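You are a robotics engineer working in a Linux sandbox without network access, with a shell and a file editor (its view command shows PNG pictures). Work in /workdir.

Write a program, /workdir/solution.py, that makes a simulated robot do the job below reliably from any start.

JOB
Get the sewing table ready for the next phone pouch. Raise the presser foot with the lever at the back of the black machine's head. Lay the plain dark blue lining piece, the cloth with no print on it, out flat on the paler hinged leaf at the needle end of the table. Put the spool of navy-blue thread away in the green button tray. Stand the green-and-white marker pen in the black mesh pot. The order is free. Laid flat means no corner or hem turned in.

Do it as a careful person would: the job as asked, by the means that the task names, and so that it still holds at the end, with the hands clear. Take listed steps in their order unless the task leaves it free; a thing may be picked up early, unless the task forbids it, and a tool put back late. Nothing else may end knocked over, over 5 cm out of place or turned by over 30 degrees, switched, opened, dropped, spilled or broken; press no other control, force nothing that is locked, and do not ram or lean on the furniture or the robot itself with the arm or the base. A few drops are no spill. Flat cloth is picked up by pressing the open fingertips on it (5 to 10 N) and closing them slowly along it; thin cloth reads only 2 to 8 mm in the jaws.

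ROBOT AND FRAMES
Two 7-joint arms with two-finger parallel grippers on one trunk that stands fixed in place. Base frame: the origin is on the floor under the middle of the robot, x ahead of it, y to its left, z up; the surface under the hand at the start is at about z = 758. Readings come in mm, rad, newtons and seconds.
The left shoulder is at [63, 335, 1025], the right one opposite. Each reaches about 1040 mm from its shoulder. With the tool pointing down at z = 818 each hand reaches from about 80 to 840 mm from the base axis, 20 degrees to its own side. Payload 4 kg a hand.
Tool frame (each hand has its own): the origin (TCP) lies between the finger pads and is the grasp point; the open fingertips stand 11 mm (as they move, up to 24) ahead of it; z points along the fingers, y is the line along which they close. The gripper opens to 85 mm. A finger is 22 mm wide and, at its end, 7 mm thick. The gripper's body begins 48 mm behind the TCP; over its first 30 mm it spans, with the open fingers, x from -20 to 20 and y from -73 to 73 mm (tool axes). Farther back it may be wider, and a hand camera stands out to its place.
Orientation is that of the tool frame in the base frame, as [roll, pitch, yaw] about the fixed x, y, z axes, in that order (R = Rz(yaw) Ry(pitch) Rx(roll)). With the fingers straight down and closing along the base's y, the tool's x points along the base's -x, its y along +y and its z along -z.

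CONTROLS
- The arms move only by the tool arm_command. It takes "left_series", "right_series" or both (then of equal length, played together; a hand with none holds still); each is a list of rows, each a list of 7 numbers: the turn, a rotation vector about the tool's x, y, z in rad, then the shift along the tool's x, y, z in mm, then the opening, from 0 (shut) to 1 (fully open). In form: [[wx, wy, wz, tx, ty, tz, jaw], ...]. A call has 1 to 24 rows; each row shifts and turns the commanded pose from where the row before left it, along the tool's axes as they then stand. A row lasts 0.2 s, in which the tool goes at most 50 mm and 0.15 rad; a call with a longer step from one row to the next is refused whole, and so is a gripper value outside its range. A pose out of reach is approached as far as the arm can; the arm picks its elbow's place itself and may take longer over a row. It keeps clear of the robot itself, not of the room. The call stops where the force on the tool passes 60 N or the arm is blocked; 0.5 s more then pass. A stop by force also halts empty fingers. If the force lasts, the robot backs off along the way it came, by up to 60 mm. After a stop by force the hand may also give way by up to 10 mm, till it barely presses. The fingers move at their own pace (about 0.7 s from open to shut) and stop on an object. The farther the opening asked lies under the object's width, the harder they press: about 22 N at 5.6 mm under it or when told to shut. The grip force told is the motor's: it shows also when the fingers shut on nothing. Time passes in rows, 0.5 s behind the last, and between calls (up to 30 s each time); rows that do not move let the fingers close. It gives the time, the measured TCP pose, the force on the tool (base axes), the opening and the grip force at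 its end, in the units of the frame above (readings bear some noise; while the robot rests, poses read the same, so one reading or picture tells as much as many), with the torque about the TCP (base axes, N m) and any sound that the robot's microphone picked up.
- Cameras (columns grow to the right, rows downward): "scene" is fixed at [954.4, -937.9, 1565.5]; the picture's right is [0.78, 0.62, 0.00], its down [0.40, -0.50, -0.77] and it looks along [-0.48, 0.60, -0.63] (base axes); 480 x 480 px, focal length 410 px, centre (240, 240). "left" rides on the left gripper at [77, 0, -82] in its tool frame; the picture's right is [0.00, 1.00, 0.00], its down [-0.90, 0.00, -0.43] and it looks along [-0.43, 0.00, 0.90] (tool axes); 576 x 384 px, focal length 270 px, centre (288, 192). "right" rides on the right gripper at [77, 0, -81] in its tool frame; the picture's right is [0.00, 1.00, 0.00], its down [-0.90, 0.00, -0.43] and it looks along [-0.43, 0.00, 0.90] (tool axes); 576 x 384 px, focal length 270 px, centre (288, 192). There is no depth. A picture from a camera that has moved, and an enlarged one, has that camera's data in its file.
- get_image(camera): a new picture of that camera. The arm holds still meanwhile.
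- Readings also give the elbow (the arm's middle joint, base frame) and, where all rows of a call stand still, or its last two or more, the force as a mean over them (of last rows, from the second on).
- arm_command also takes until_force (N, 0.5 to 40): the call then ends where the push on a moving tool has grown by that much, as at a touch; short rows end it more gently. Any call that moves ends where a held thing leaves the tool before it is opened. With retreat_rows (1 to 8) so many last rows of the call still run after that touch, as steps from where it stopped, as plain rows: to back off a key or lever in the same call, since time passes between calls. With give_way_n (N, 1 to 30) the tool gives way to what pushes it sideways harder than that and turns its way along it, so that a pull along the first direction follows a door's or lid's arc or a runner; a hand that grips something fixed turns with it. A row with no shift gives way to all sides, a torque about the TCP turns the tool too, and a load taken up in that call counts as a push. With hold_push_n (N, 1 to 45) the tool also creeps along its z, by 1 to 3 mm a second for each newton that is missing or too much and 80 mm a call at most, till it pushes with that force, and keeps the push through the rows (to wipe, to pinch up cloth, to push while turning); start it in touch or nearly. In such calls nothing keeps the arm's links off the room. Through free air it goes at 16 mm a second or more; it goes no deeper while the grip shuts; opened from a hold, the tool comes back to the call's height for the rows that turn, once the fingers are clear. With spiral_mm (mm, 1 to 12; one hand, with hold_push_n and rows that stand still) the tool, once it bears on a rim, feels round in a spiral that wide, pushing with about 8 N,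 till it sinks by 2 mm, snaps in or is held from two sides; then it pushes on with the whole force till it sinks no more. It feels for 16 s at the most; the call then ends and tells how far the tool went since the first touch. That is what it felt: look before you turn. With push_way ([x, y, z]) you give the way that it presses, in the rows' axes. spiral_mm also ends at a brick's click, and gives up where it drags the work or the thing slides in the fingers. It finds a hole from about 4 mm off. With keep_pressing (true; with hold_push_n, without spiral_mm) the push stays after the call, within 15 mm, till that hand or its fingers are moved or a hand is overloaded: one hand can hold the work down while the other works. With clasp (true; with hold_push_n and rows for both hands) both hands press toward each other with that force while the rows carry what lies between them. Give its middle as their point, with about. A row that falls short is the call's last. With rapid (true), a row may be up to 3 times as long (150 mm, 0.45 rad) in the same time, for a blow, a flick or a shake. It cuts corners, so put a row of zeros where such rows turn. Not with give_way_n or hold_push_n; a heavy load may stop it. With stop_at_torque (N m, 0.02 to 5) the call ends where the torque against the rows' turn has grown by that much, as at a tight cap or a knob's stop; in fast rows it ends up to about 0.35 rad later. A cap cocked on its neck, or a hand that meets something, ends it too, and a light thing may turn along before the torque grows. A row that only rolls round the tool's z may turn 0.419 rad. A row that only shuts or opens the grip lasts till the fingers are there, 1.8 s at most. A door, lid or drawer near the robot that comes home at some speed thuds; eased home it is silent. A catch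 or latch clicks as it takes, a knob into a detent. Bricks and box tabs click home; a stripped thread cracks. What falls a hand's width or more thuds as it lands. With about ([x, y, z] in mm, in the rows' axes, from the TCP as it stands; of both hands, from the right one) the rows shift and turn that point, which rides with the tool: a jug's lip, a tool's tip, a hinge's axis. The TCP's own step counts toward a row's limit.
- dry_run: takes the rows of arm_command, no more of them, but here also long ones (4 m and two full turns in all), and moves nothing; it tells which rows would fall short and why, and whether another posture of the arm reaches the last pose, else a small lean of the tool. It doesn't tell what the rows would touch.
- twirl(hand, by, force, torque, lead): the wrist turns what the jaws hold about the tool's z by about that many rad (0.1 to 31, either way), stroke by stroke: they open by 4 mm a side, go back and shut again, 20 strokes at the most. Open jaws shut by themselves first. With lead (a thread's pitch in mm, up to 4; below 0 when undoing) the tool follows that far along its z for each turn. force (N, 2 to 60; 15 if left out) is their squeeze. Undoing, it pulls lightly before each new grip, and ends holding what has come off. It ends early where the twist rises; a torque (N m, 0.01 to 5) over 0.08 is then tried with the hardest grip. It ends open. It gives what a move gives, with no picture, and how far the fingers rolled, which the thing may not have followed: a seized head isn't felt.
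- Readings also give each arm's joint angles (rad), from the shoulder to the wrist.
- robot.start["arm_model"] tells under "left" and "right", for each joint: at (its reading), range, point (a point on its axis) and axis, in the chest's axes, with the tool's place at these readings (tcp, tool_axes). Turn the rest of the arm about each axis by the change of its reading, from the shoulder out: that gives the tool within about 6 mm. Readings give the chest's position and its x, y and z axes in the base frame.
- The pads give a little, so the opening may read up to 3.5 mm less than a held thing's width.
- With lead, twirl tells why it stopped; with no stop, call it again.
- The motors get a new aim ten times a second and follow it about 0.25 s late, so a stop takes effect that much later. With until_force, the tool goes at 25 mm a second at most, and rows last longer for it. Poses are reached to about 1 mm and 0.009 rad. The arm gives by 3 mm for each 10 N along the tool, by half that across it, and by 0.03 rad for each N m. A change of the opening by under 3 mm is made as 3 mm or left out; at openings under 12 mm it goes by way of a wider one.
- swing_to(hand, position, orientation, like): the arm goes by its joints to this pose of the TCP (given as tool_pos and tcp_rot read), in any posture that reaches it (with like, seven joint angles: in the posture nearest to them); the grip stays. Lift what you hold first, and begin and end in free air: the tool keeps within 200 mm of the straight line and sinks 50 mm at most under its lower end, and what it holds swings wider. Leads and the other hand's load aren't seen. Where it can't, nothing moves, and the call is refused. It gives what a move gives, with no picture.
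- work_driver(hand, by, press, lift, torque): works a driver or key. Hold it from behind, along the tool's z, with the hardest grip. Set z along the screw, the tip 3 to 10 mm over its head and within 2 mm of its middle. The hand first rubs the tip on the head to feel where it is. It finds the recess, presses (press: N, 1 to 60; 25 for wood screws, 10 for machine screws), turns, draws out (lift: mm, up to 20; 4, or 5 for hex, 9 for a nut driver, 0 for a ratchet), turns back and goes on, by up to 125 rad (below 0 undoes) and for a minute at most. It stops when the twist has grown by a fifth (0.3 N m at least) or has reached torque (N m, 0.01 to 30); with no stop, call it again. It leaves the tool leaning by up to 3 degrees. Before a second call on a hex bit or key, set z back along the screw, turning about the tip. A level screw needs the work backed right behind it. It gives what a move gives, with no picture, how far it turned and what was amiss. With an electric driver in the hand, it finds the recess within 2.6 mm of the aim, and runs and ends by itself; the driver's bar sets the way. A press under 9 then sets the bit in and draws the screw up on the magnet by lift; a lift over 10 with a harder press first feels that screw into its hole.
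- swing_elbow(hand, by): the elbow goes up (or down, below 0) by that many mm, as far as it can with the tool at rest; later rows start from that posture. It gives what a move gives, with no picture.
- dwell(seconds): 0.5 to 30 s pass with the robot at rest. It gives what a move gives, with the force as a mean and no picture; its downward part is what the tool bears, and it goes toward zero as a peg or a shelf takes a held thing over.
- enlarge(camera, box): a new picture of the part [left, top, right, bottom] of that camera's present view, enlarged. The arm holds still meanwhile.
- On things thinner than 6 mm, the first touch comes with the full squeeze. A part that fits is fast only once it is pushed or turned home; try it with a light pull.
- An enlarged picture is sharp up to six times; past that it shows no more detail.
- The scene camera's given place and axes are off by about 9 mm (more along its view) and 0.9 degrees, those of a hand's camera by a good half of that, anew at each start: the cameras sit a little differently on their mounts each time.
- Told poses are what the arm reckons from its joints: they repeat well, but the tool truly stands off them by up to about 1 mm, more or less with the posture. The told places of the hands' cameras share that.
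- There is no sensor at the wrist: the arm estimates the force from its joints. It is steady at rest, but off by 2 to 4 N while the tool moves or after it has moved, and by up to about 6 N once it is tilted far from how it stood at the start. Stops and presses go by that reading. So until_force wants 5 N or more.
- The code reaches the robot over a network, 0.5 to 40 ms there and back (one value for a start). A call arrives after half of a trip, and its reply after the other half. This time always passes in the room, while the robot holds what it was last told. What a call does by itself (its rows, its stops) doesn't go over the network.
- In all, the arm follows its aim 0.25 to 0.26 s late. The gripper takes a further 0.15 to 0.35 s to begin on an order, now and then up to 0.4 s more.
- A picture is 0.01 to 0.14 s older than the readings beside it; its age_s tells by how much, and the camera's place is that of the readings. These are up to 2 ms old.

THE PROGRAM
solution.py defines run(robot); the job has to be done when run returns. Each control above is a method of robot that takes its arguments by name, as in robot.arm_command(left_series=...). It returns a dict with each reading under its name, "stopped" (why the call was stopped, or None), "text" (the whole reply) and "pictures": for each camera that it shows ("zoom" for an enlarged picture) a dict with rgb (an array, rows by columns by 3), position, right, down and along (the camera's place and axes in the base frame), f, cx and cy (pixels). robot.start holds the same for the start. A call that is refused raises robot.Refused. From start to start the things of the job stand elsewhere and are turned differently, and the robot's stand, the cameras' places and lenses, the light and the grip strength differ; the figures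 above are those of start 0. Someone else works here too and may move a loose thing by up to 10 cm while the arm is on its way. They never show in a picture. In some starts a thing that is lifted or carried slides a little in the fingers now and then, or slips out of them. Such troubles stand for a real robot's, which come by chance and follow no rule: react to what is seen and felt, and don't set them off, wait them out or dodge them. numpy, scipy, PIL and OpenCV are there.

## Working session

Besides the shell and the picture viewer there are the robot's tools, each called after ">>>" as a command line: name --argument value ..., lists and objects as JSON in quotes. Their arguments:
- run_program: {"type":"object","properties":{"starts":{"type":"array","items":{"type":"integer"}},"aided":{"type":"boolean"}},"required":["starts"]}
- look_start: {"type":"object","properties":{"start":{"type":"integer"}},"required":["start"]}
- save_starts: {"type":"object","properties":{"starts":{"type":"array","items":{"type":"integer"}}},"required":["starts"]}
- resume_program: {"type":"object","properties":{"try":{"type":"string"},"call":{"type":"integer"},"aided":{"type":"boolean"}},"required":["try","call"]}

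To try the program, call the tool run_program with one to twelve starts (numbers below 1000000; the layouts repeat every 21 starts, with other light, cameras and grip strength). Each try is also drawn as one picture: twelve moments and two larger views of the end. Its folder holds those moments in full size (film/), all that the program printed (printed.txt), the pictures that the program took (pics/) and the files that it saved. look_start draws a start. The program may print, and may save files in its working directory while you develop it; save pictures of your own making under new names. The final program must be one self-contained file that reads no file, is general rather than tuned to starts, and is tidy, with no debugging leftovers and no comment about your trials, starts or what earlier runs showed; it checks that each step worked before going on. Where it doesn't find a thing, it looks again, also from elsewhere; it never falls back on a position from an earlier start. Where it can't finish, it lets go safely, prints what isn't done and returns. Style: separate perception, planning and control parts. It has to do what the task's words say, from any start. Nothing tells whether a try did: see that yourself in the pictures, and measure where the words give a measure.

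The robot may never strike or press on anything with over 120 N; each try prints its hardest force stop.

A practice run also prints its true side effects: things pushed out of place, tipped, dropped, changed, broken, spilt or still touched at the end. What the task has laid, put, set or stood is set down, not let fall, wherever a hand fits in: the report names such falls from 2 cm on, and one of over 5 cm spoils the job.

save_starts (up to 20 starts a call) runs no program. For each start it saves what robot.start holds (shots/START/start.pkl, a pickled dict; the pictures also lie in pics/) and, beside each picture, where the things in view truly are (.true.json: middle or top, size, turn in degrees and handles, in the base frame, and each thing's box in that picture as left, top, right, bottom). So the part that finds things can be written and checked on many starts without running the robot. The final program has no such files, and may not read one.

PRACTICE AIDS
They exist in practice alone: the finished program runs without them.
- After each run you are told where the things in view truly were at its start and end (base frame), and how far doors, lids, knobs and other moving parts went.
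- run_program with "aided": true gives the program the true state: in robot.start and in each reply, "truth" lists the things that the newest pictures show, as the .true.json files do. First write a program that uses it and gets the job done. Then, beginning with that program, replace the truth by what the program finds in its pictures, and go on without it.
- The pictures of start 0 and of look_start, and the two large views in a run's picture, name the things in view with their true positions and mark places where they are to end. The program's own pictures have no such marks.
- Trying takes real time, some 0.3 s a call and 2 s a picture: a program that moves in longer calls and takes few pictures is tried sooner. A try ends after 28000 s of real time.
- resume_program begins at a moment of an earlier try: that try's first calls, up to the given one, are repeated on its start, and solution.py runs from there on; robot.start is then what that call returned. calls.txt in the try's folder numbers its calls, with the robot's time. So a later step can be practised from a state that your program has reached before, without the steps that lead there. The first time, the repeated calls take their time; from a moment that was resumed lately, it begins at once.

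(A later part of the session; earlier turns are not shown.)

```bash
cd /workdir && ls && wc -l src/* && cat dev/build.sh && cat src/a_head.py src/b1.py
```

```text
dev
pics
runs
shots
solution.py
src
start0
  128 src/a_head.py
  165 src/b1.py
  303 src/b2.py
  244 src/c_plan.py
  121 src/d_ctl.py
  455 src/e_job.py
 1416 total
#!/bin/bash
cd /workdir
case $1 in
 stub) cat src/a_head.py dev/stub.py src/c_plan.py src/d_ctl.py src/e_job.py dev/spy.py > solution.py;;
 spy) cat src/a_head.py src/b1.py src/b2.py src/c_plan.py src/d_ctl.py src/e_job.py dev/spy.py > solution.py;;
 final) cat src/a_head.py src/b1.py src/b2.py src/c_plan.py src/d_ctl.py src/e_job.py > solution.py;;
esac
python3 -c "import solution"
"""Get the sewing table ready: presser foot up, spool in the tray, pen in the pot, lining on the leaf.

Parts: geometry, perception (pictures to places), planning (places to poses and routes),
control (routes to robot calls) and the job, which joins them. Lengths are in mm.
"""
import itertools
import math
from collections import namedtuple

import cv2
import numpy as np
from scipy.optimize import least_squares
from scipy.spatial.transform import Rotation

# ======================================================================================
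# Sizes of the things
# ======================================================================================

TABLE_Z = 758.0                         # nominal; the calibration measures it
WORK_AREA = (250, 1100, -850, 450)      # x and y range that is searched

PEN_LENGTH, PEN_RADIUS, PEN_CAP, PEN_TAIL = 135.0, 9.0, 47.0, 7.0
SPOOL_LENGTH, SPOOL_RADIUS = 43.0, 14.0
TRAY_SIDE, TRAY_HEIGHT, BUTTON_HEIGHT = 100.0, 26.0, 7.0
POT_RADIUS, POT_HEIGHT, POT_FLOOR = 40.0, 98.0, 4.0
LINING_HALF = (100.0, 75.0)

# Parts of the machine in its own frame: origin on the table under the middle of the arm,
# y toward the hand wheel, x from the lever's side to the far side.
LEVER_PIVOT = np.array([-35.0, -147.0, 114.0])
LEVER_HANDLE = np.array([-55.0, -147.0, 65.0])
LEVER_SWING, LEVER_WIDTH = 82.0, 11.6
SPOOL_SEAT = np.array([0.0, 68.0, 189.0])
MACHINE_BLOCKS = (                      # middle, half size, lowest and highest point
    ((0, -145), (34, 40), 0, 202),      # head
    ((0, -30), (28, 76), 105, 195),     # arm
    ((0, 95), (42, 55), 0, 202),        # pillar
    ((0, 228), (74, 78), 0, 227),       # hand wheel and crank
)

# The hand camera's nominal place and axes (right, down, along as columns) in the tool frame.
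CAMERA_PLACE = np.array([77.0, 0.0, -81.0])
CAMERA_AXES = np.array([[0.0, 1.0, 0.0], [-0.9024, 0.0, -0.4309], [-0.4309, 0.0, 0.9024]]).T
MAX_OPENING = 85.0


class Setback(Exception):
    """A step did not go as planned; it may be tried again."""


# ======================================================================================
# Geometry
# ======================================================================================

UP = np.array([0.0, 0.0, 1.0])
Pose = namedtuple("Pose", "p R")
Rod = namedtuple("Rod", "centre axis")      # a pen or a spool


def unit(v):
    return np.asarray(v, float) / np.linalg.norm(v)


def turn(axis, degrees):
    return Rotation.from_rotvec(unit(axis) * math.radians(degrees)).as_matrix()


def level(heading):
    """Level unit vector with this heading in degrees."""
    return np.array([math.cos(math.radians(heading)), math.sin(math.radians(heading)), 0.0])


def heading_of(v):
    return math.degrees(math.atan2(v[1], v[0]))


def at_height(xy, z):
    return np.array([xy[0], xy[1], z], float)


def gap(a, b):
    """Level distance of two points."""
    return math.hypot(a[0] - b[0], a[1] - b[1])


def facing(heading, tilt, roll=0.0):
    """Tool axes with the fingers leaning from straight down toward a heading.

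    The camera rides on top of the leaning hand; a roll of 180 degrees puts it underneath.
    """
    return turn(UP, heading) @ turn((0, 1, 0), -tilt) @ np.diag([1.0, -1.0, -1.0]) @ turn(UP, roll)


def shifted(pose, by):
    return Pose(pose.p + by, pose.R)


def backed(pose, distance):
    """The pose drawn back along the fingers."""
    return shifted(pose, -distance * pose.R[:, 2])


def rotation_between(a, b):
    return Rotation.from_matrix(a.T @ b).as_rotvec()


def in_steps(start, poses, step, angle=0.12):
    """Poses along straight legs through the given ones, no farther apart than step and angle."""
    out = []
    for goal in poses:
        twist = rotation_between(start.R, goal.R)
        n = max(1, math.ceil(max(np.linalg.norm(goal.p - start.p) / step, np.linalg.norm(twist) / angle)))
        for share in np.arange(1, n + 1) / n:
            out.append(Pose(start.p + share * (goal.p - start.p),
                            start.R @ Rotation.from_rotvec(share * twist).as_matrix()))
        start = goal
    return out


def place_in(frame, local):
    return frame.p + frame.R @ local


def tip_ahead(opening):
    """How far the fingertips stand ahead of the tool's origin."""
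    return float(np.interp(opening, (0, 20, 45, 70, 85), (24, 23.5, 21, 16, 11)))


# ======================================================================================
# Perception
# ======================================================================================

class Camera:
    """The geometry of one picture from a hand camera.

    The mount corrects the told camera: a shift (mm), a turn (mrad) and a zoom (per mille).
    """

    def __init__(self, picture, mount):
        told = np.array([picture[name] for name in ("right", "down", "along")], float).T
        tool_axes = told @ CAMERA_AXES.T
        self.tool = Pose(picture["position"] - tool_axes @ CAMERA_PLACE, tool_axes)
        self.eye = picture["position"] + told @ mount[:3]
        self.axes = told @ Rotation.from_rotvec(mount[3:6] / 1000).as_matrix()
        self.focal = picture["f"] * (1 + mount[6] / 1000)
        self.middle = np.array([picture["cx"], picture["cy"]]) - 0.5

    def project(self, points):
        seen = (points - self.eye) @ self.axes
        return seen[..., :2] / np.maximum(seen[..., 2:], 1.0) * self.focal + self.middle

    def on_level(self, pixels, z):
        """Where the rays through the pixels meet the level plane at z."""
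        rays = np.c_[(pixels - self.middle) / self.focal, np.ones(len(pixels))] @ self.axes.T
        return self.eye + rays * ((z - self.eye[2]) / np.minimum(rays[:, 2:], -1e-3))


class View(Camera):
    """A picture as layers of colour likeness, with the hand's own fingers masked out."""

    def __init__(self, picture, opening, mount, table_z):
        super().__init__(picture, mount)
        self.rgb, self.table_z = picture["rgb"], table_z
        self.clear = self.finger_mask(opening)
        self.layers = colour_layers(self.rgb)

    def hide(self, balls):
        """Masks out what the hand holds, given as balls in the tool frame."""
        for ball in balls:
            centre = place_in(self.tool, ball[:3])
            radius = self.focal * (ball[3] + 1) / np.linalg.norm(centre - self.eye)
            cv2.circle(self.clear, np.round(self.project(centre)).astype(int).tolist(), int(radius), 0, -1)

    def finger_mask(self, opening):
        half, tip = opening / 2, tip_ahead(opening)
        pad = [(11, half, tip), (11, half + 7, tip), (11, half, tip - 40), (11, half + 14, tip - 35)]
        link = [(13, half + 6, tip - 42), (13, half + 30, tip - 42), (18, half + 38, -60), (18, 8, -66)]
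        palm = [(20, 0, -68), (20, 35, -68), (30, 0, -75), (30, 35, -75)]
        clear = np.ones(self.rgb.shape[:2], np.uint8)
        for part, side in itertools.product((pad, link, palm), (-1, 1)):
            corners = np.array([(front * x, side * y, z) for x, y, z in part for front in (-1, 1)], float)
            pixels = self.project(corners @ self.tool.R.T + self.tool.p)
            cv2.fillConvexPoly(clear, cv2.convexHull(np.round(pixels).astype(np.int32)), 0)
        return cv2.erode(clear, np.ones((5, 5), np.uint8)).astype(np.float32)

    def sample(self, image, points):
        """The image's values at a 2-d array of points, and whether each of them is in sight."""
        pixels = self.project(points).astype(np.float32)
        return cv2.remap(image, pixels, None, cv2.INTER_LINEAR), cv2.remap(self.clear, pixels, None, cv2.INTER_NEAREST)


def ramp(values, none, full):
    return np.clip((values - none) / (full - none), 0, 1)


def filled(layer):
    """The layer with the holes and bays of its larger patches filled in."""
    outlines, _ = cv2.findContours((layer > 0.5).astype(np.uint8), cv2.RETR_EXTERNAL, cv2.CHAIN_APPROX_SIMPLE)
    hulls = np.zeros(layer.shape, np.uint8)
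    for outline in outlines:
        if cv2.contourArea(outline) > 60:
            cv2.fillConvexPoly(hulls, cv2.convexHull(outline), 1)
    return np.maximum(layer, cv2.erode(hulls, np.ones((3, 3), np.uint8)))


def colour_layers(rgb):
    """For each colour that matters, how like it each pixel is, from 0 to 1."""
    red, green, blue = np.log(cv2.GaussianBlur(rgb.astype(np.float32), (0, 0), 0.7) + 8).transpose(2, 0, 1)
    r, b = red - green, blue - green
    wood = (r > 0.2) & (b < -0.2)
    light = green - (np.median(green[wood]) if wood.mean() > 0.03 else math.log(95))
    neutral = ramp(np.abs(r), 0.3, 0.18) * ramp(np.abs(b), 0.36, 0.24)
    return {
        "teal": filled(ramp(r, -0.1, -0.4) * ramp(b, -0.45, -0.3) * ramp(b, 0.35, 0.2)),
        "green": ramp(r, -0.1, -0.3) * ramp(b, -0.2, -0.38) * ramp(light, 0.9, 0.7),
        "blue": ramp(b, 0.2, 0.45) * ramp(r, -0.05, -0.25),
        "navy": ramp(b, 0.1, 0.25) * ramp(r, -0.45, -0.3) * ramp(r, 0.35, 0.2) * ramp(light, 0.75, 0.5),
        "gold": ramp(b, -0.2, -0.6) * ramp(r, 0.32, 0.2) * ramp(r, -0.3, -0.15) * ramp(light, -0.3, 0.15),
        "white": neutral * ramp(light, 0.1, 0.55),
        "black": ramp(r, 0.32, 0.14) * ramp(r, -0.35, -0.2) * ramp(b, 0.45, 0.3) * ramp(light, 0.35, -0.05),
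        "red wood": ramp(r, 0.25, 0.42) * ramp(b, -0.1, -0.25),
        "pale wood": ramp(r, 0.42, 0.3) * ramp(r, 0.0, 0.12) * ramp(b, -0.15, -0.28) * ramp(light, -0.4, 0.0),
    }


def level_grid(area, pitch, z):
    """Points over an area (x and y range) at a height: rows along x, columns along y."""
    x, y = np.meshgrid(np.arange(area[0], area[1], pitch), np.arange(area[2], area[3], pitch), indexing="ij")
    return np.dstack([x, y, np.full(x.shape, float(z))])


# ---- calibration of the hand cameras ------------------------------------------------------

def peak_offset(values):
    """The place of a sharp peak within its 3 x 3 neighbourhood; None for a flat one or a ridge."""
    slope = np.array([values[2, 1] - values[0, 1], values[1, 2] - values[1, 0]]) / 2
    mixed = (values[2, 2] + values[0, 0] - values[0, 2] - values[2, 0]) / 4
    bend = np.array([[values[2, 1] + values[0, 1] - 2 * values[1, 1], mixed],
                     [mixed, values[1, 2] + values[1, 0] - 2 * values[1, 1]]])
    return -np.linalg.solve(bend, slope) if np.linalg.eigvalsh(bend).max() < -0.008 else None


def matching_spots(first, second, size=14, reach=18):
    """Cells of two overhead maps, each an image and its mask, that show the same spots."""
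    shared = cv2.erode(first[1] & second[1], np.ones((2 * size + 5, 2 * size + 5), np.uint8))
    wide = size + reach
    shared[:wide], shared[-wide:], shared[:, :wide], shared[:, -wide:] = 0, 0, 0, 0
    corners = cv2.goodFeaturesToTrack(first[0], 120, 0.002, 16, mask=shared, blockSize=9)
    pairs = []
    for j, i in [] if corners is None else corners[:, 0].astype(int):
        fit = cv2.matchTemplate(second[0][i - wide:i + wide + 1, j - wide:j + wide + 1],
                                first[0][i - size:i + size + 1, j - size:j + size + 1], cv2.TM_CCOEFF_NORMED)
        a, b = np.unravel_index(fit.argmax(), fit.shape)
        if fit[a, b] > 0.85 and min(a, b) > 0 and max(a, b) < 2 * reach:
            offset = peak_offset(fit[a - 1:a + 2, b - 1:b + 2])
            if offset is not None:
                pairs.append([(i, j), (i + a - reach + offset[0], j + b - reach + offset[1])])
    return np.array(pairs, float).reshape(-1, 2, 2)


def calibrate(shots, pitch=1.5):
    """Each camera's mount and the table's height, such that all pictures agree on the table's top."""
    grid = level_grid(WORK_AREA, pitch, TABLE_Z)
    cameras, maps = [], []
    for _, picture in shots:
        view = View(picture, MAX_OPENING, np.zeros(7), TABLE_Z)
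        view.clear = cv2.erode(view.clear, np.ones((25, 25), np.uint8))
        grey, seen = view.sample(cv2.cvtColor(view.rgb, cv2.COLOR_RGB2GRAY), grid)
        cameras.append(Camera(picture, np.zeros(7)))
        near = np.linalg.norm(grid - view.eye, axis=2) < 750
        maps.append((cv2.GaussianBlur(grey, (0, 0), 1), (seen * near).astype(np.uint8)))
    links = []
    for pair in itertools.combinations(range(len(shots)), 2):
        cells = matching_spots(maps[pair[0]], maps[pair[1]])
        points = grid[0, 0] + np.dstack([cells * pitch, np.zeros(cells.shape[:2])])
        links.append([(k, cameras[k].project(points[:, side])) for side, k in enumerate(pair)])

    def unpack(values):
        return {"left": values[:7], "right": values[7:14]}, TABLE_Z + values[14]

    def misfits(values):
        mounts, z = unpack(values)
        now = [Camera(picture, mounts[hand]) for hand, picture in shots]
        return np.vstack([now[a].on_level(p, z) - now[b].on_level(q, z) for (a, p), (b, q) in links])[:, :2]

    spread = np.array(2 * [4, 4, 7, 7, 7, 7, 4] + [8], float)
    values = np.zeros(15)
    for scale in (10, 6, 3, 2, 1, 1):
        weights = 1 / scale / (1 + (np.linalg.norm(misfits(values), axis=1, keepdims=True) / scale) ** 2)
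        values = least_squares(lambda v: np.r_[(misfits(v) * weights).ravel(), v / spread], values, max_nfev=4).x
    return unpack(values)
```

```bash
cd /workdir && cat src/b2.py
```

```text
# ---- templates: what a thing should look like ---------------------------------------------
# A template lists (layer, points, weight). The points are in the thing's own frame, with z
# counted from the table; a weight under zero marks points that should not have that colour.

def patch(xs, ys, z):
    return np.array(list(itertools.product(xs, ys, [z])), float)


def rings(radii, z, count=32):
    return np.array([r * level(360 * k / count) + z * UP for r in radii for k in range(count)])


def frame_points(half_x, half_y, z, count=9):
    """Points on the sides of a rectangle, without its corners."""
    spread = np.linspace(-0.8, 0.8, count)
    return np.vstack([patch(spread * half_x, (-half_y, half_y), z), patch((-half_x, half_x), spread * half_y, z)])


def both_sides(*values):
    return [side * value for value in values for side in (-1, 1)]


span = np.linspace
BED_MEDAL = np.array([0.0, -40.0, 0.0])     # the gold medallion, in the machine's frame
BED_GOLD = tuple(("gold", points - BED_MEDAL, weight) for points, weight in (
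    (patch(both_sides(70, 75, 80), span(-160, 125, 20), 1), 0.7),
    (patch(both_sides(42, 52, 62, 72), (-215, -208), 1), 0.4),
    (patch(both_sides(42, 51, 60), span(-170, 30, 10), 1), -0.5),
    (rings((8, 16, 24), 1, 10) + BED_MEDAL, 0.3),
))
BED_EDGES = tuple(("red wood", points - BED_MEDAL, weight) for points, weight in (
    (patch(both_sides(84, 87, 88.5), span(-210, 130, 30), 1), -0.4),
    (patch(both_sides(90.5, 92, 95), span(-210, 130, 30), 1), 0.4),
    (patch(span(-70, 70, 14), (-221, -224, -225.7), 1), -0.2),
    (patch(span(-70, 70, 14), (-227.5, -229, -232), 1), 0.2),
))
LEAF = (
    ("pale wood", patch(span(-172, 172, 16), span(-160, 150, 15), 0), 1.0),
    ("red wood", patch(span(-150, 150, 12), span(100, 150, 6), 0), -0.3),
    ("red wood", patch(span(-150, 150, 12), span(160, 220, 6), 0), 0.3),
    ("red wood", patch(span(148, 176, 6), span(-130, 130, 12), 0), -0.3),
    ("red wood", patch(span(184, 212, 6), span(-130, 130, 12), 0), 0.3),
)
LINING_FACE = patch(span(-90, 90, 19), span(-66, 66, 13), 1)
LINING = (
    ("blue", LINING_FACE, 0.5),
    ("blue", np.vstack([frame_points(*np.subtract(LINING_HALF, d), 1) for d in (2, 5, 9)]), 0.5),
    ("blue", np.vstack([frame_points(*np.add(LINING_HALF, d), 1) for d in (2, 5, 9)]), -0.7),
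)
TRAY = (
    ("teal", np.vstack([frame_points(half, half, TRAY_HEIGHT) for half in (43, 45, 47)]), 0.5),
    ("teal", np.vstack([frame_points(half, half, 0) for half in (41, 43, 45)]), 0.5),
    ("teal", np.vstack([frame_points(half, half, TRAY_HEIGHT) for half in (49.5, 51, 53)]), -0.4),
    ("teal", np.vstack([frame_points(half, half, 0) for half in (47.5, 49, 51)]), -0.4),
)
POT = (
    ("black", rings((38.5, 40), POT_HEIGHT - 4, 48), 0.7),
    ("black", rings((31, 44, 46), POT_HEIGHT, 24), -0.7),
    ("black", rings((12, 26, 36), POT_FLOOR, 16), 0.5),
    ("black", rings((44, 48), 0, 24), -0.5),
)
PEN_CAP_MIDDLE = (PEN_LENGTH - PEN_CAP) / 2     # the origin of the pen's template
LYING_PEN = (
    ("white", patch(span(-101, -26, 16), (-4, 0, 4), 15), 0.4),
    ("green", patch(span(-21.5, 20, 9), (-4, 0, 4), 15), 0.5),
    ("green", patch((-110, -107), (-4, 0, 4), 15), 0.1),
    ("green", patch(span(-20, 20, 9), both_sides(12, 15), PEN_RADIUS), -0.3),
    ("white", patch(span(-100, -25, 9), both_sides(11, 14), PEN_RADIUS), -0.2),
    ("green", patch((-31, -28, -25.5, 26, 29), (-4, 0, 4), 17), -0.2),
)
LYING_SPOOL = (
    ("navy", patch(span(-15, 15, 7), span(-10, 10, 5), SPOOL_RADIUS), 0.8),
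    ("white", patch(both_sides(20.5), span(-10, 10, 7), SPOOL_RADIUS), 0.3),
    ("navy", frame_points(25, 17, SPOOL_RADIUS), -0.8),
)


def standing_spool(foot, from_above):
    """The template of a spool standing at that height; from above, its top flange hides the thread."""
    top = foot + SPOOL_LENGTH
    flange = (("white", rings((6, 9, 12, 13), top, 16), 1.0), ("white", rings((15, 16, 18), top, 16), -0.8))
    if from_above:
        return flange
    thread = np.vstack([rings((4,), foot + z, 4) for z in (4, 9, 14)])
    return tuple((layer, points, 0.6 * weight) for layer, points, weight in flange) + (("navy", thread, 0.45),)


def held_pen(cap_ahead):
    """The template of the pen seen along it from the hand: x toward its far end, y toward the camera."""
    end = PEN_LENGTH / 2
    near_band, far_band = (PEN_TAIL, PEN_CAP) if cap_ahead else (PEN_CAP, PEN_TAIL)

    def strip(xs, ys):
        return np.vstack([patch(xs, ys, z) for z in (-3, 0, 3)])

    return (
        ("green", strip([-end], span(-7, 7, 6)), 0.2),
        ("green", strip(span(1 - end, near_band - end - 1, 5), [PEN_RADIUS]), 0.15),
        ("white", strip(span(near_band - end + 2, end - far_band - 3, 12), [PEN_RADIUS]), 0.3),
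        ("green", strip(span(end - far_band + 2, end - 2, 6), [PEN_RADIUS]), 0.35),
        ("green", strip([-end], (-10.5, -12, -14)), -0.2),
        ("green", strip((end + 4, end + 9, end + 15), [PEN_RADIUS]), -0.2),
    )


# ---- fitting the templates ----------------------------------------------------------------

class Overhead:
    """The table's top from above, merged from several views; what stands up from it fades out."""

    def __init__(self, views, names, pitch=1.0):
        self.table_z, self.pitch = views[0].table_z, pitch
        grid = level_grid(WORK_AREA, pitch, self.table_z + 1)
        self.origin, self.layers = grid[0, 0], {}
        for name in names:
            values, seen = np.array([view.sample(view.layers[name], grid) for view in views]).swapaxes(0, 1)
            seen *= [np.linalg.norm(grid - view.eye, axis=2) < 750 for view in views]
            self.layers[name] = (values * seen).sum(axis=0) / np.maximum(seen.sum(axis=0), 1)
        self.clear = seen.max(axis=0)

    def project(self, points):
        return (points - self.origin)[..., 1::-1] / self.pitch

    sample = View.sample


def laid_out(view, points, placements):
    """A template's points at each placement (x, y, heading in degrees)."""
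    x, y, heading = placements.T[:, :, None]
    cos, sin = np.cos(np.radians(heading)), np.sin(np.radians(heading))
    u, v, z = points.T
    return np.dstack(np.broadcast_arrays(x + cos * u - sin * v, y + sin * u + cos * v, view.table_z + z))


def agreement(view, template, placements):
    """How well the view shows the template at each placement."""
    if len(placements) > 4000:
        return np.concatenate([agreement(view, template, part) for part in np.array_split(placements, 2)])
    total = 0.0
    for layer, points, weight in template:
        values, seen = view.sample(view.layers[layer], laid_out(view, points, placements))
        total = total + weight * (values * seen).sum(axis=1) / np.maximum(seen.sum(axis=1), 0.4 * len(points))
    return total


def around(xy, reach):
    """The part of the work area near a place; all of it if no place is given."""
    return WORK_AREA if xy is None else (xy[0] - reach, xy[0] + reach, xy[1] - reach, xy[1] + reach)


def seeds(view, layer, z, area, pitch, grow=0):
    """Places of the area within a distance of that colour."""
    grid = level_grid(area, pitch, view.table_z + z)
    values, seen = view.sample(view.layers[layer], grid)
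    size = 2 * round(grow / pitch) + 1
    return grid[cv2.dilate((values * seen > 0.4).astype(np.uint8), np.ones((size, size), np.uint8)) > 0][:, :2]


Fit = namedtuple("Fit", "score placement in_sight")


def best_fit(view, template, places, headings, pitch, swivel):
    """The best placement, refined from the places and headings in steps of pitch and swivel."""
    if not len(places):
        return Fit(0.0, np.zeros(3), 0.0)
    placements = np.c_[np.repeat(places, len(headings), axis=0), np.tile(headings, len(places))]
    placements = placements[np.argsort(-agreement(view, template, placements))[:12]]
    moves = np.array(list(itertools.product((0, -1, 1), repeat=3))) * (pitch, pitch, swivel)
    for scale in (0.6, 0.5, 0.3, 0.3, 0.15, 0.15, 0.08, 0.04):
        tried = placements[:, None] + scale * moves
        scores = agreement(view, template, tried.reshape(-1, 3)).reshape(len(tried), -1)
        placements = tried[np.arange(len(tried)), scores.argmax(axis=1)]
    best = placements[scores.max(axis=1).argmax()]
    points = np.vstack([points for _, points, _ in template])
    return Fit(scores.max(), best, view.sample(view.clear, laid_out(view, points, best[None]))[1].mean())


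# ---- the things ---------------------------------------------------------------------------

# Where a thing was seen, its axis (a pen's toward the cap), how well it fitted and how much of it showed.
Sighting = namedtuple("Sighting", "centre axis score in_sight")


def sighting(view, fit, z, least, near=None, upright=False):
    """The fit as a sighting, if it is good enough; a thing that was not expected there has to show whole."""
    if fit.score < least or fit.in_sight < (0.9 if near is None else 0.4):
        return None
    return Sighting(at_height(fit.placement, view.table_z + z), UP if upright else level(fit.placement[2]),
                    fit.score, fit.in_sight)


def best_of(sightings):
    return max(filter(None, sightings), key=lambda found: found.score, default=None)


def find_machine(overhead):
    """The machine's frame, from the gold border and the edges of its bed."""
    rough = best_fit(overhead, BED_GOLD + BED_EDGES, seeds(overhead, "gold", 1, WORK_AREA, 6), range(0, 360, 4), 6, 3)
    if rough.score < 0.7:
        return None
    fine = best_fit(overhead, BED_EDGES, rough.placement[None, :2], rough.placement[2:], 2, 0.7).placement
    axes = turn(UP, fine[2])
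    return Pose(at_height(fine, overhead.table_z) - axes @ BED_MEDAL, axes)


def find_leaf(overhead, machine):
    """The middle of the pale wood beyond the machine's needle end."""
    places = seeds(overhead, "pale wood", 0, WORK_AREA, 12)
    places = places[(places - machine.p[:2]) @ machine.R[:2, 1] < -300]
    fit = best_fit(overhead, LEAF, places, [heading_of(machine.R[:, 0])], 12, 0)
    return sighting(overhead, fit, 0, 0.8, near=fit.placement)


def find_lining(view, machine, near=None):
    places = seeds(view, "blue", 1, around(near, 160), 14)
    return sighting(view, best_fit(view, LINING, places, range(0, 180, 12), 14, 12), 1, 0.6, near)


def find_tray(view, machine, near=None):
    places = seeds(view, "teal", TRAY_HEIGHT, around(near, 160), 6)
    return sighting(view, best_fit(view, TRAY, places, range(0, 90, 10), 6, 10), 0, 0.35, near, upright=True)


def find_pot(view, machine, near=None):
    places = seeds(view, "black", POT_FLOOR, around(near, 160), 3, grow=0 if near is None else 40)
    return sighting(view, best_fit(view, POT, places, [0], 3, 0), 0, 0.42, near, upright=True)


def find_pen(view, machine, near=None):
    """A pen that lies on the table."""
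    places = seeds(view, "green", PEN_RADIUS, around(near, 210), 5)
    cap = sighting(view, best_fit(view, LYING_PEN, places, range(0, 360, 8), 5, 8), PEN_RADIUS, 0.52, near)
    return cap and cap._replace(centre=cap.centre - PEN_CAP_MIDDLE * cap.axis)


def find_standing_spool(view, foot, near, reach):
    from_above = near is not None and unit(view.eye - at_height(near, view.table_z + foot))[2] > 0.85
    places = seeds(view, "white", foot + SPOOL_LENGTH, around(near, min(reach, 25) if from_above else reach), 3, grow=3)
    fit = best_fit(view, standing_spool(foot, from_above), places, [0], 3, 0)
    return sighting(view, fit, foot + SPOOL_LENGTH / 2, 0.55, near, upright=True)


def find_spool(view, machine, near=None):
    """The navy spool: on the machine's pin, or standing or lying lower down."""
    seat = place_in(machine, SPOOL_SEAT)
    if near is None or np.linalg.norm(near - seat) < 60:
        on_pin = find_standing_spool(view, SPOOL_SEAT[2], seat, 9)
        if on_pin or near is not None:
            return on_pin
    places = seeds(view, "navy", SPOOL_RADIUS, around(near, 160), 4)
    lying = sighting(view, best_fit(view, LYING_SPOOL, places, range(0, 180, 15), 4, 15), SPOOL_RADIUS, 0.7, near)
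    return best_of([lying, find_standing_spool(view, BUTTON_HEIGHT / 2, near, 160)])


def shows_pen_in_pot(view, pot):
    """Whether a green end stands over the pot's mouth, with the pen's colours running down into the pot."""
    height = POT_FLOOR + PEN_LENGTH - 8
    tops = seeds(view, "green", height, around(pot.centre, 54), 3)
    if not len(tops):
        return False
    tops = np.c_[tops, np.full(len(tops), view.table_z + height)]
    feet = pot.centre + rings((0.1, 15, 29), POT_FLOOR, 12)
    shares = span(0.08, 0.5, 12)[:, None]
    lines = (tops[:, None, None] * (1 - shares) + feet[:, None] * shares).reshape(-1, len(shares), 3)
    values, _ = view.sample(np.maximum(view.layers["white"], view.layers["green"]), lines[:30000])
    return values.mean(axis=1).max() > 0.6


def bare_spots(view, lining):
    """The points of the lining's full face, out to its corners, where the view shows no cloth."""
    points = laid_out(view, LINING_FACE, np.array([[*lining.centre[:2], heading_of(lining.axis)]]))
    values, seen = view.sample(view.layers["blue"], points)
    return points[(values < 0.3) & (seen > 0)]


class BetweenFingers:
    """A view in the plane between the fingers: x and y span the tool's x and z."""

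    def __init__(self, view):
        self.view, self.layers, self.table_z = view, view.layers, 0.0

    def sample(self, image, points):
        return self.view.sample(image, points[..., [0, 2, 1]] @ self.view.tool.R.T + self.view.tool.p)


def find_held_pen(view, expected, cap_ahead):
    """The pen in the tool frame, its axis toward the far end, after it may have slid or swung in the grip."""
    centre, way = expected.centre[[0, 2]], expected.axis[[0, 2]]
    ahead = (centre - (0, 18)) @ way
    pivot = centre - ahead * way
    slide, swing = np.array(list(itertools.product(span(-30, 30, 41), span(-36, 36, 49)))).T
    angle = math.atan2(way[1], way[0]) + np.radians(swing)
    ways = np.c_[np.cos(angle), np.sin(angle)]
    centres = pivot + (ahead + slide)[:, None] * ways
    side = np.sign((CAMERA_PLACE[[0, 2]] - centre) @ (-way[1], way[0]))
    template = [(layer, points * (1, side, 1), weight) for layer, points, weight in held_pen(cap_ahead)]
    scores = agreement(BetweenFingers(view), template, np.c_[centres, np.degrees(angle)])
    best = np.argmax(scores - 1e-3 * (np.abs(slide) + np.abs(swing)))
    if scores[best] < 0.6:
        return expected
    return Rod(np.insert(centres[best], 1, 0.0), np.insert(ways[best], 1, 0.0))
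```

```bash
cd /workdir && cat src/c_plan.py src/d_ctl.py
```

```text
# ======================================================================================
# Planning
# ======================================================================================

# An upright prism: a box with half sizes, rounded by a radius.
Block = namedtuple("Block", "frame half radius bottom top")

# A held thing: its place in the tool frame (a pen's axis toward its far end), the tool's axes
# when it was taken, and whether the far end is the cap.
Load = namedtuple("Load", "name rod taken cap_ahead")
# A pose for the hand, how wide it opens, whether the fingertips go down to the table, and what it then holds.
Grip = namedtuple("Grip", "pose opening on_table load")

WRIST_BACK = 309.5          # from the tool's origin back to the wrist
WRIST_REACH = 722.0         # from the shoulder to the wrist, with a little to spare
ROBOT_DECK = Block(Pose(np.zeros(3), np.eye(3)), (150, 450), 0, 0, 900)


def post(xy, radius, top):
    return Block(Pose(at_height(xy, 0), np.eye(3)), (0, 0), radius, 0, top)


def hand_balls(opening):
    """Balls (x, y, z, radius) in the tool frame that cover the hand and the wrist."""
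    pairs = [(0, opening / 2 + 4, 8, 12), (0, opening / 2 + 8, -15, 14), (0, 32 + opening / 4, -45, 20),
             (0, 45, -65, 26), (72, 12, -92, 22)]
    middle = [(0, 0, -75, 34), (0, 0, -115, 42), (0, 0, -160, 46), (0, 0, -210, 48), (0, 0, -260, 50),
              (0, 0, -WRIST_BACK, 58)]
    return np.array([(x, side * y, z, r) for x, y, z, r in pairs for side in (-1, 1)] + middle, float)


def load_balls(load):
    """Balls in the tool frame that cover a held thing."""
    length, radius = (PEN_LENGTH, PEN_RADIUS) if load.name == "pen" else (SPOOL_LENGTH, SPOOL_RADIUS + 2)
    along = np.linspace(radius - length / 2, length / 2 - radius, round(length / 12))
    return np.c_[load.rod.centre + along[:, None] * load.rod.axis, np.full(len(along), radius + 2)]


def distance_to(blocks, points, radii):
    """Smallest distance between the balls and the blocks."""
    least = np.inf
    for block in blocks:
        local = ((points - block.frame.p) @ block.frame.R)[:, :2]
        aside = np.linalg.norm(np.maximum(np.abs(local) - block.half, 0), axis=1) - block.radius
        above = np.maximum(points[:, 2] - block.top, block.bottom - points[:, 2])
        least = min(least, (np.hypot(np.maximum(aside, 0), np.maximum(above, 0)) - radii).min())
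    return least


class Chain:
    """Kinematics of one arm."""

    def __init__(self, start, hand):
        model = start["arm_model"][hand]
        chest = Pose(np.array(start["chest position"]), np.array(start["chest axes"]).T)
        self.zero = np.array(model["at"])
        self.low, self.high = np.array(model["range"]).T + [[0.06], [-0.06]]
        self.points = np.array(model["point"]) @ chest.R.T + chest.p
        self.axes = np.array([unit(chest.R @ axis) for axis in model["axis"]])
        self.tool = Pose(place_in(chest, model["tcp"]),
                         Rotation.from_matrix(chest.R @ np.array(model["tool_axes"]).T).as_matrix())
        self.shoulder = self.points[1]

    def forward(self, q):
        """The tool's pose, and a point and the axis of each joint."""
        turns = Rotation.from_rotvec(self.axes * (q - self.zero)[:, None]).as_matrix()
        R, t = np.eye(3), np.zeros(3)
        points, axes = np.empty((7, 3)), np.empty((7, 3))
        for i in range(7):
            points[i], axes[i] = R @ self.points[i] + t, R @ self.axes[i]
            R = R @ turns[i]
            t = points[i] - R @ self.points[i]
        return Pose(R @ self.tool.p + t, R @ self.tool.R), points, axes

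    def solve(self, pose, q, free=1.0):
        """The joint angles near q that reach the pose, or None."""
        for _ in range(40):
            now, points, axes = self.forward(q)
            error = np.r_[(pose.p - now.p) / 300, now.R @ rotation_between(now.R, pose.R)]
            if np.linalg.norm(error) < 2e-3:
                return q
            jacobian = np.vstack([np.cross(axes, now.p - points).T / 300, axes.T]) * free
            change = jacobian.T @ np.linalg.solve(jacobian @ jacobian.T + 0.002 * np.eye(6), error)
            q = np.clip(q + change * min(1.0, 0.4 / np.abs(change).max()), self.low, self.high)
        return None

    def stretch(self, pose):
        """Distance from the shoulder to the wrist."""
        return np.linalg.norm(backed(pose, WRIST_BACK).p - self.shoulder)

    def posture(self, pose):
        """Joint angles for the pose with the elbow straight up and the wrist not wrung, or None."""
        if self.stretch(pose) > WRIST_REACH:
            return None
        swivel = math.radians(heading_of(backed(pose, WRIST_BACK).p - self.shoulder)) * self.axes[0, 2]
        for bend, roll in itertools.product((1.0, -0.6), (0.0, 2.2, -2.2)):
            q = self.solve(pose, np.array([swivel, 0.5, 0, 1.4, 0, bend, roll]), np.array([1, 1, 0, 1, 1, 1, 1]))
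            if q is not None and abs(q[4]) < 1.7 and abs(q[6]) < 2.8 and abs(q[0] - swivel) < 0.6:
                return q
        return None

    def raised(self, pose, z):
        """The pose at that height or above, drawn toward the shoulder as far as the reach demands."""
        pose = shifted(pose, UP * max(0.0, z - pose.p[2]))
        inward = level(heading_of(self.shoulder - backed(pose, WRIST_BACK).p))
        for _ in range(40):
            if self.stretch(pose) < WRIST_REACH - 2:
                break
            pose = shifted(pose, 10 * inward)
        return pose


class Planner:
    """Tests poses and finds routes for one arm and its load among blocks."""

    def __init__(self, chain, blocks, opening, load=None):
        self.chain, self.blocks = chain, blocks
        self.balls = hand_balls(opening) if load is None else np.vstack([hand_balls(opening), load_balls(load)])

    def clearance(self, q):
        tool, joints, _ = self.chain.forward(q)
        forearm = np.linspace(joints[5], joints[3], 6)
        return distance_to(self.blocks, np.vstack([self.balls[:, :3] @ tool.R.T + tool.p, forearm]),
                           np.r_[self.balls[:, 3], np.full(6, 50.0)])

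    def allows(self, poses, margin):
        """Whether the arm can stand at each of the poses."""
        for pose in poses:
            q = self.chain.posture(pose)
            if q is None or self.clearance(q) < margin:
                return False
        return True

    def follow(self, q, start, route, margin):
        """The joint angles at the end of the route; None if it is out of reach or passes too near."""
        for pose in in_steps(start, route, 25, 0.15):
            q = self.chain.solve(pose, q)
            if q is None or self.clearance(q) < margin:
                return None
        return q

    def routes(self, q, start, goal):
        """Routes from start to goal: the straight one, then over the top at growing heights."""
        final = self.chain.posture(goal)
        if final is None:
            return
        margin = min(25.0, self.clearance(q) - 4, self.clearance(final) - 4)
        end = self.follow(q, start, [goal], margin)
        if end is not None and abs(end[6]) < 2.85:
            yield [goal]
        lowest, highest = sorted((start.p[2], goal.p[2]))
        for z in [lowest + 60] + list(np.arange(highest, 1200, 50)):
            first, last = self.chain.raised(start, z), self.chain.raised(goal, z)
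            begin, finish = self.follow(q, start, [first], margin), self.chain.posture(last)
            if begin is None or finish is None:
                continue
            sweep = [self.chain.forward(between)[0] for between in np.linspace(begin, finish, 9)[1:-1]]
            for route in ([first, last, goal], [first] + sweep + [last, goal]):
                end = self.follow(q, start, route, margin)
                if end is not None and abs(end[6]) < 2.85:
                    yield route


def viewpoint(target, R, distance, row=150):
    """The pose with these axes that shows the target at that distance, above the fingers in the picture."""
    ray = CAMERA_AXES @ unit([0, (row - 192) / 270, 1])
    return Pose(np.asarray(target, float) - R @ (CAMERA_PLACE + distance * ray), R)


def headings_from(chain, xy, widest=90):
    """Headings for a hand at that place, the one straight away from the shoulder first."""
    straight = heading_of(at_height(xy, 0) - chain.shoulder)
    return [straight + side for side in sorted(range(-widest, widest + 1, 15), key=abs)]


def lever_pose(machine, angle):
    """The grip on the lever's handle, from the machine's back, with the lever turned by that angle."""
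    handle = LEVER_PIVOT + turn((0, 1, 0), angle) @ (LEVER_HANDLE - LEVER_PIVOT)
    return backed(Pose(place_in(machine, handle), machine.R @ facing(0, 25, 180)), 5)


def in_tool(rod, pose):
    return Rod(pose.R.T @ (rod.centre - pose.p), pose.R.T @ rod.axis)


def tip_drop(R, opening):
    """How far the lowest corner of the fingertips lies under the tool's origin."""
    return tip_ahead(opening) * abs(R[2, 2]) + 11 * abs(R[2, 0])


def lying_grasp(point, R, width, table_z):
    """The pose that has the fingertips on both sides of a point, closed just clear of the table."""
    z = table_z + tip_drop(R, width) + 1.5
    return Pose(point + R[:, 2] * (z - point[2]) / R[2, 2], R)


def pen_grips(pen, table_z):
    """Leaning grips near one end of a lying pen. Askew ones turn the pen as the fingers close."""
    for skew, tilt, roll, end in itertools.product((0, 25, -25, 45, -45), (30, 45), (180, 0), (1, -1)):
        point, heading = pen.centre - 36 * end * pen.axis, heading_of(end * pen.axis) + skew
        pose = lying_grasp(point, facing(heading, tilt, roll), 2 * PEN_RADIUS, table_z)
        held = in_tool(Rod(point + 36 * level(heading), level(heading)), pose)
        yield Grip(pose, 45 + 0.7 * abs(skew), True, Load("pen", held, pose.R, end > 0))


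def spool_grips(spool, chain, tilt, table_z):
    """Grips on a standing spool's upper half, or across or along a lying one."""
    lying = abs(spool.axis[2]) < 0.7
    if lying:
        straight = level(heading_of(spool.centre - chain.shoulder))
        headings = sorted((heading_of(spool.axis) + 90 * k for k in range(4)), key=lambda h: -level(h) @ straight)
    else:
        headings = headings_from(chain, spool.centre, 180)
    for roll, heading in itertools.product((0, 180), headings):
        R = facing(heading, tilt, roll)
        if lying:
            pose = lying_grasp(spool.centre, R, 2 * SPOOL_RADIUS, table_z)
        else:
            pose = backed(Pose(spool.centre + 8 * UP, R), 8)
        yield Grip(pose, 62 if lying else 46, lying, Load("spool", in_tool(spool, pose), R, True))


def settings(chain, R, point, target, leans=(0,)):
    """Poses that bring a point of the tool to the target, with the axes R turned about the upright.

    Leaning the hand a little is the last resort.
    """
    for lean, heading in itertools.product(leans, headings_from(chain, target, 105)):
        axes = turn(UP, heading) @ turn((0, 1, 0), -lean) @ turn(UP, -heading_of(R[:, 2])) @ R
        yield Pose(target - axes @ point, axes)


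def hanging(way):
    """Tool axes with which this way, given in the tool frame, points straight down."""
    return Rotation.align_vectors([-UP], [way])[0].as_matrix()


def sliding_spot(lining, way, spread):
    """Where two fingertips, spread across the way, rest just inside the cloth's leading edge."""
    sides = np.array([lining.axis, np.cross(UP, lining.axis)])
    room = np.subtract(LINING_HALF, 20) - np.abs(sides @ np.cross(UP, way)) * spread / 2
    return lining.centre + way * (room / np.maximum(np.abs(sides @ way), 1e-6)).min()


# ======================================================================================
# Control
# ======================================================================================

class Dropped(Setback):
    def __init__(self, name, place):
        super().__init__(f"the {name} slipped out of the fingers")
        self.name, self.place = name, place


class Arm:
    """Moves one arm and keeps its newest readings."""

    def __init__(self, robot, hand):
        self.robot, self.hand = robot, hand
        self.chain = Chain(robot.start, hand)
        self.reading = robot.start
        self.opening = MAX_OPENING      # the opening asked for
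        self.load = None

    def read(self, name):
        return np.array(self.reading[f"{self.hand}_{name}"], float)

    @property
    def pose(self):
        return Pose(self.read("tool_pos"), Rotation.from_euler("xyz", self.read("tcp_rot")).as_matrix())

    @property
    def joints(self):
        return self.read("joint angles")

    @property
    def width(self):
        return float(self.read("width"))

    def planner(self, blocks):
        return Planner(self.chain, blocks, self.width, self.load)

    def rows(self, poses):
        rows, before = [], self.pose
        for pose in poses:
            rows.append([*rotation_between(before.R, pose.R), *(before.R.T @ (pose.p - before.p)),
                         self.opening / MAX_OPENING])
            before = pose
        return np.array(rows).tolist()

    def command(self, rows, **options):
        try:
            self.reading = self.robot.arm_command(**{f"{self.hand}_series": rows}, **options)
        except self.robot.Refused as refusal:
            raise Setback(f"a move of the {self.hand} arm was refused: {refusal}") from None
        if self.load and (self.width < 10 or "left the tool" in (self.reading["stopped"] or "")):
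            load, self.load = self.load, None
            raise Dropped(load.name, place_in(self.pose, load.rod.centre))

    def move(self, route, step=30.0, **options):
        """Goes along straight legs through the poses. False if the robot stopped on the way."""
        poses = in_steps(self.pose, route, step)
        while poses:
            part, poses = in_steps(self.pose, poses[:22], 45, 0.14)[:24], poses[22:]
            self.command(self.rows(part), **options)
            if self.reading["stopped"]:
                return False
            if "hold_push_n" not in options and not self.is_at(part[-1]):
                raise Setback(f"the {self.hand} arm fell short of its aim")
        return True

    def is_at(self, pose, distance=10.0, angle=0.08):
        return (np.linalg.norm(self.pose.p - pose.p) < distance
                and np.linalg.norm(rotation_between(self.pose.R, pose.R)) < angle)

    def go(self, *route, step=30.0):
        """A move through free air."""
        if not self.move(route, step):
            raise Setback(f"the {self.hand} arm was stopped: {self.reading['stopped']}")

    def feel(self, pose, step=4.0, force=5.0):
        """Goes gently toward the pose. True if it met something first."""
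        return not self.move([pose], step, until_force=force)

    def can_follow(self, route):
        try:
            return "fall short" not in self.robot.dry_run(**{f"{self.hand}_series": self.rows(route)})["text"]
        except self.robot.Refused:
            return False

    def travel(self, goal, blocks):
        """Goes to the pose by a route that keeps clear of the blocks."""
        routes = self.planner(blocks).routes(self.joints, self.pose, goal)
        for route in itertools.islice(routes, 6):
            if self.can_follow(route):
                return self.go(*route, step=35.0 if self.load is None else 25.0)
        raise Setback(f"no clear route for the {self.hand} arm")

    def swing(self, goal):
        """Goes by the joints to a pose high over the table, in the elbow-up posture."""
        like = self.chain.posture(goal)
        if like is None:
            raise Setback(f"a pose is out of the {self.hand} arm's reach")
        try:
            self.reading = self.robot.swing_to(
                hand=self.hand, position=goal.p.tolist(), like=like.tolist(),
                orientation=Rotation.from_matrix(goal.R).as_euler("xyz").tolist())
        except self.robot.Refused as refusal:
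            raise Setback(f"the {self.hand} arm cannot swing there: {refusal}") from None

    def set_jaws(self, opening, rows=1):
        """Moves the fingers, over several rows if it is to be gentle, and returns their gap."""
        openings = np.linspace(self.width, opening, rows + 1)[1:] if rows > 1 else []
        self.opening = opening
        self.command([[0.0] * 6 + [float(np.clip(w / MAX_OPENING, 0, 1))] for w in [*openings, opening]])
        return self.width

    def let_go(self, opening):
        self.load = None
        self.set_jaws(opening, rows=5)

    def picture(self):
        return self.robot.get_image(camera=self.hand)["pictures"][self.hand]
```

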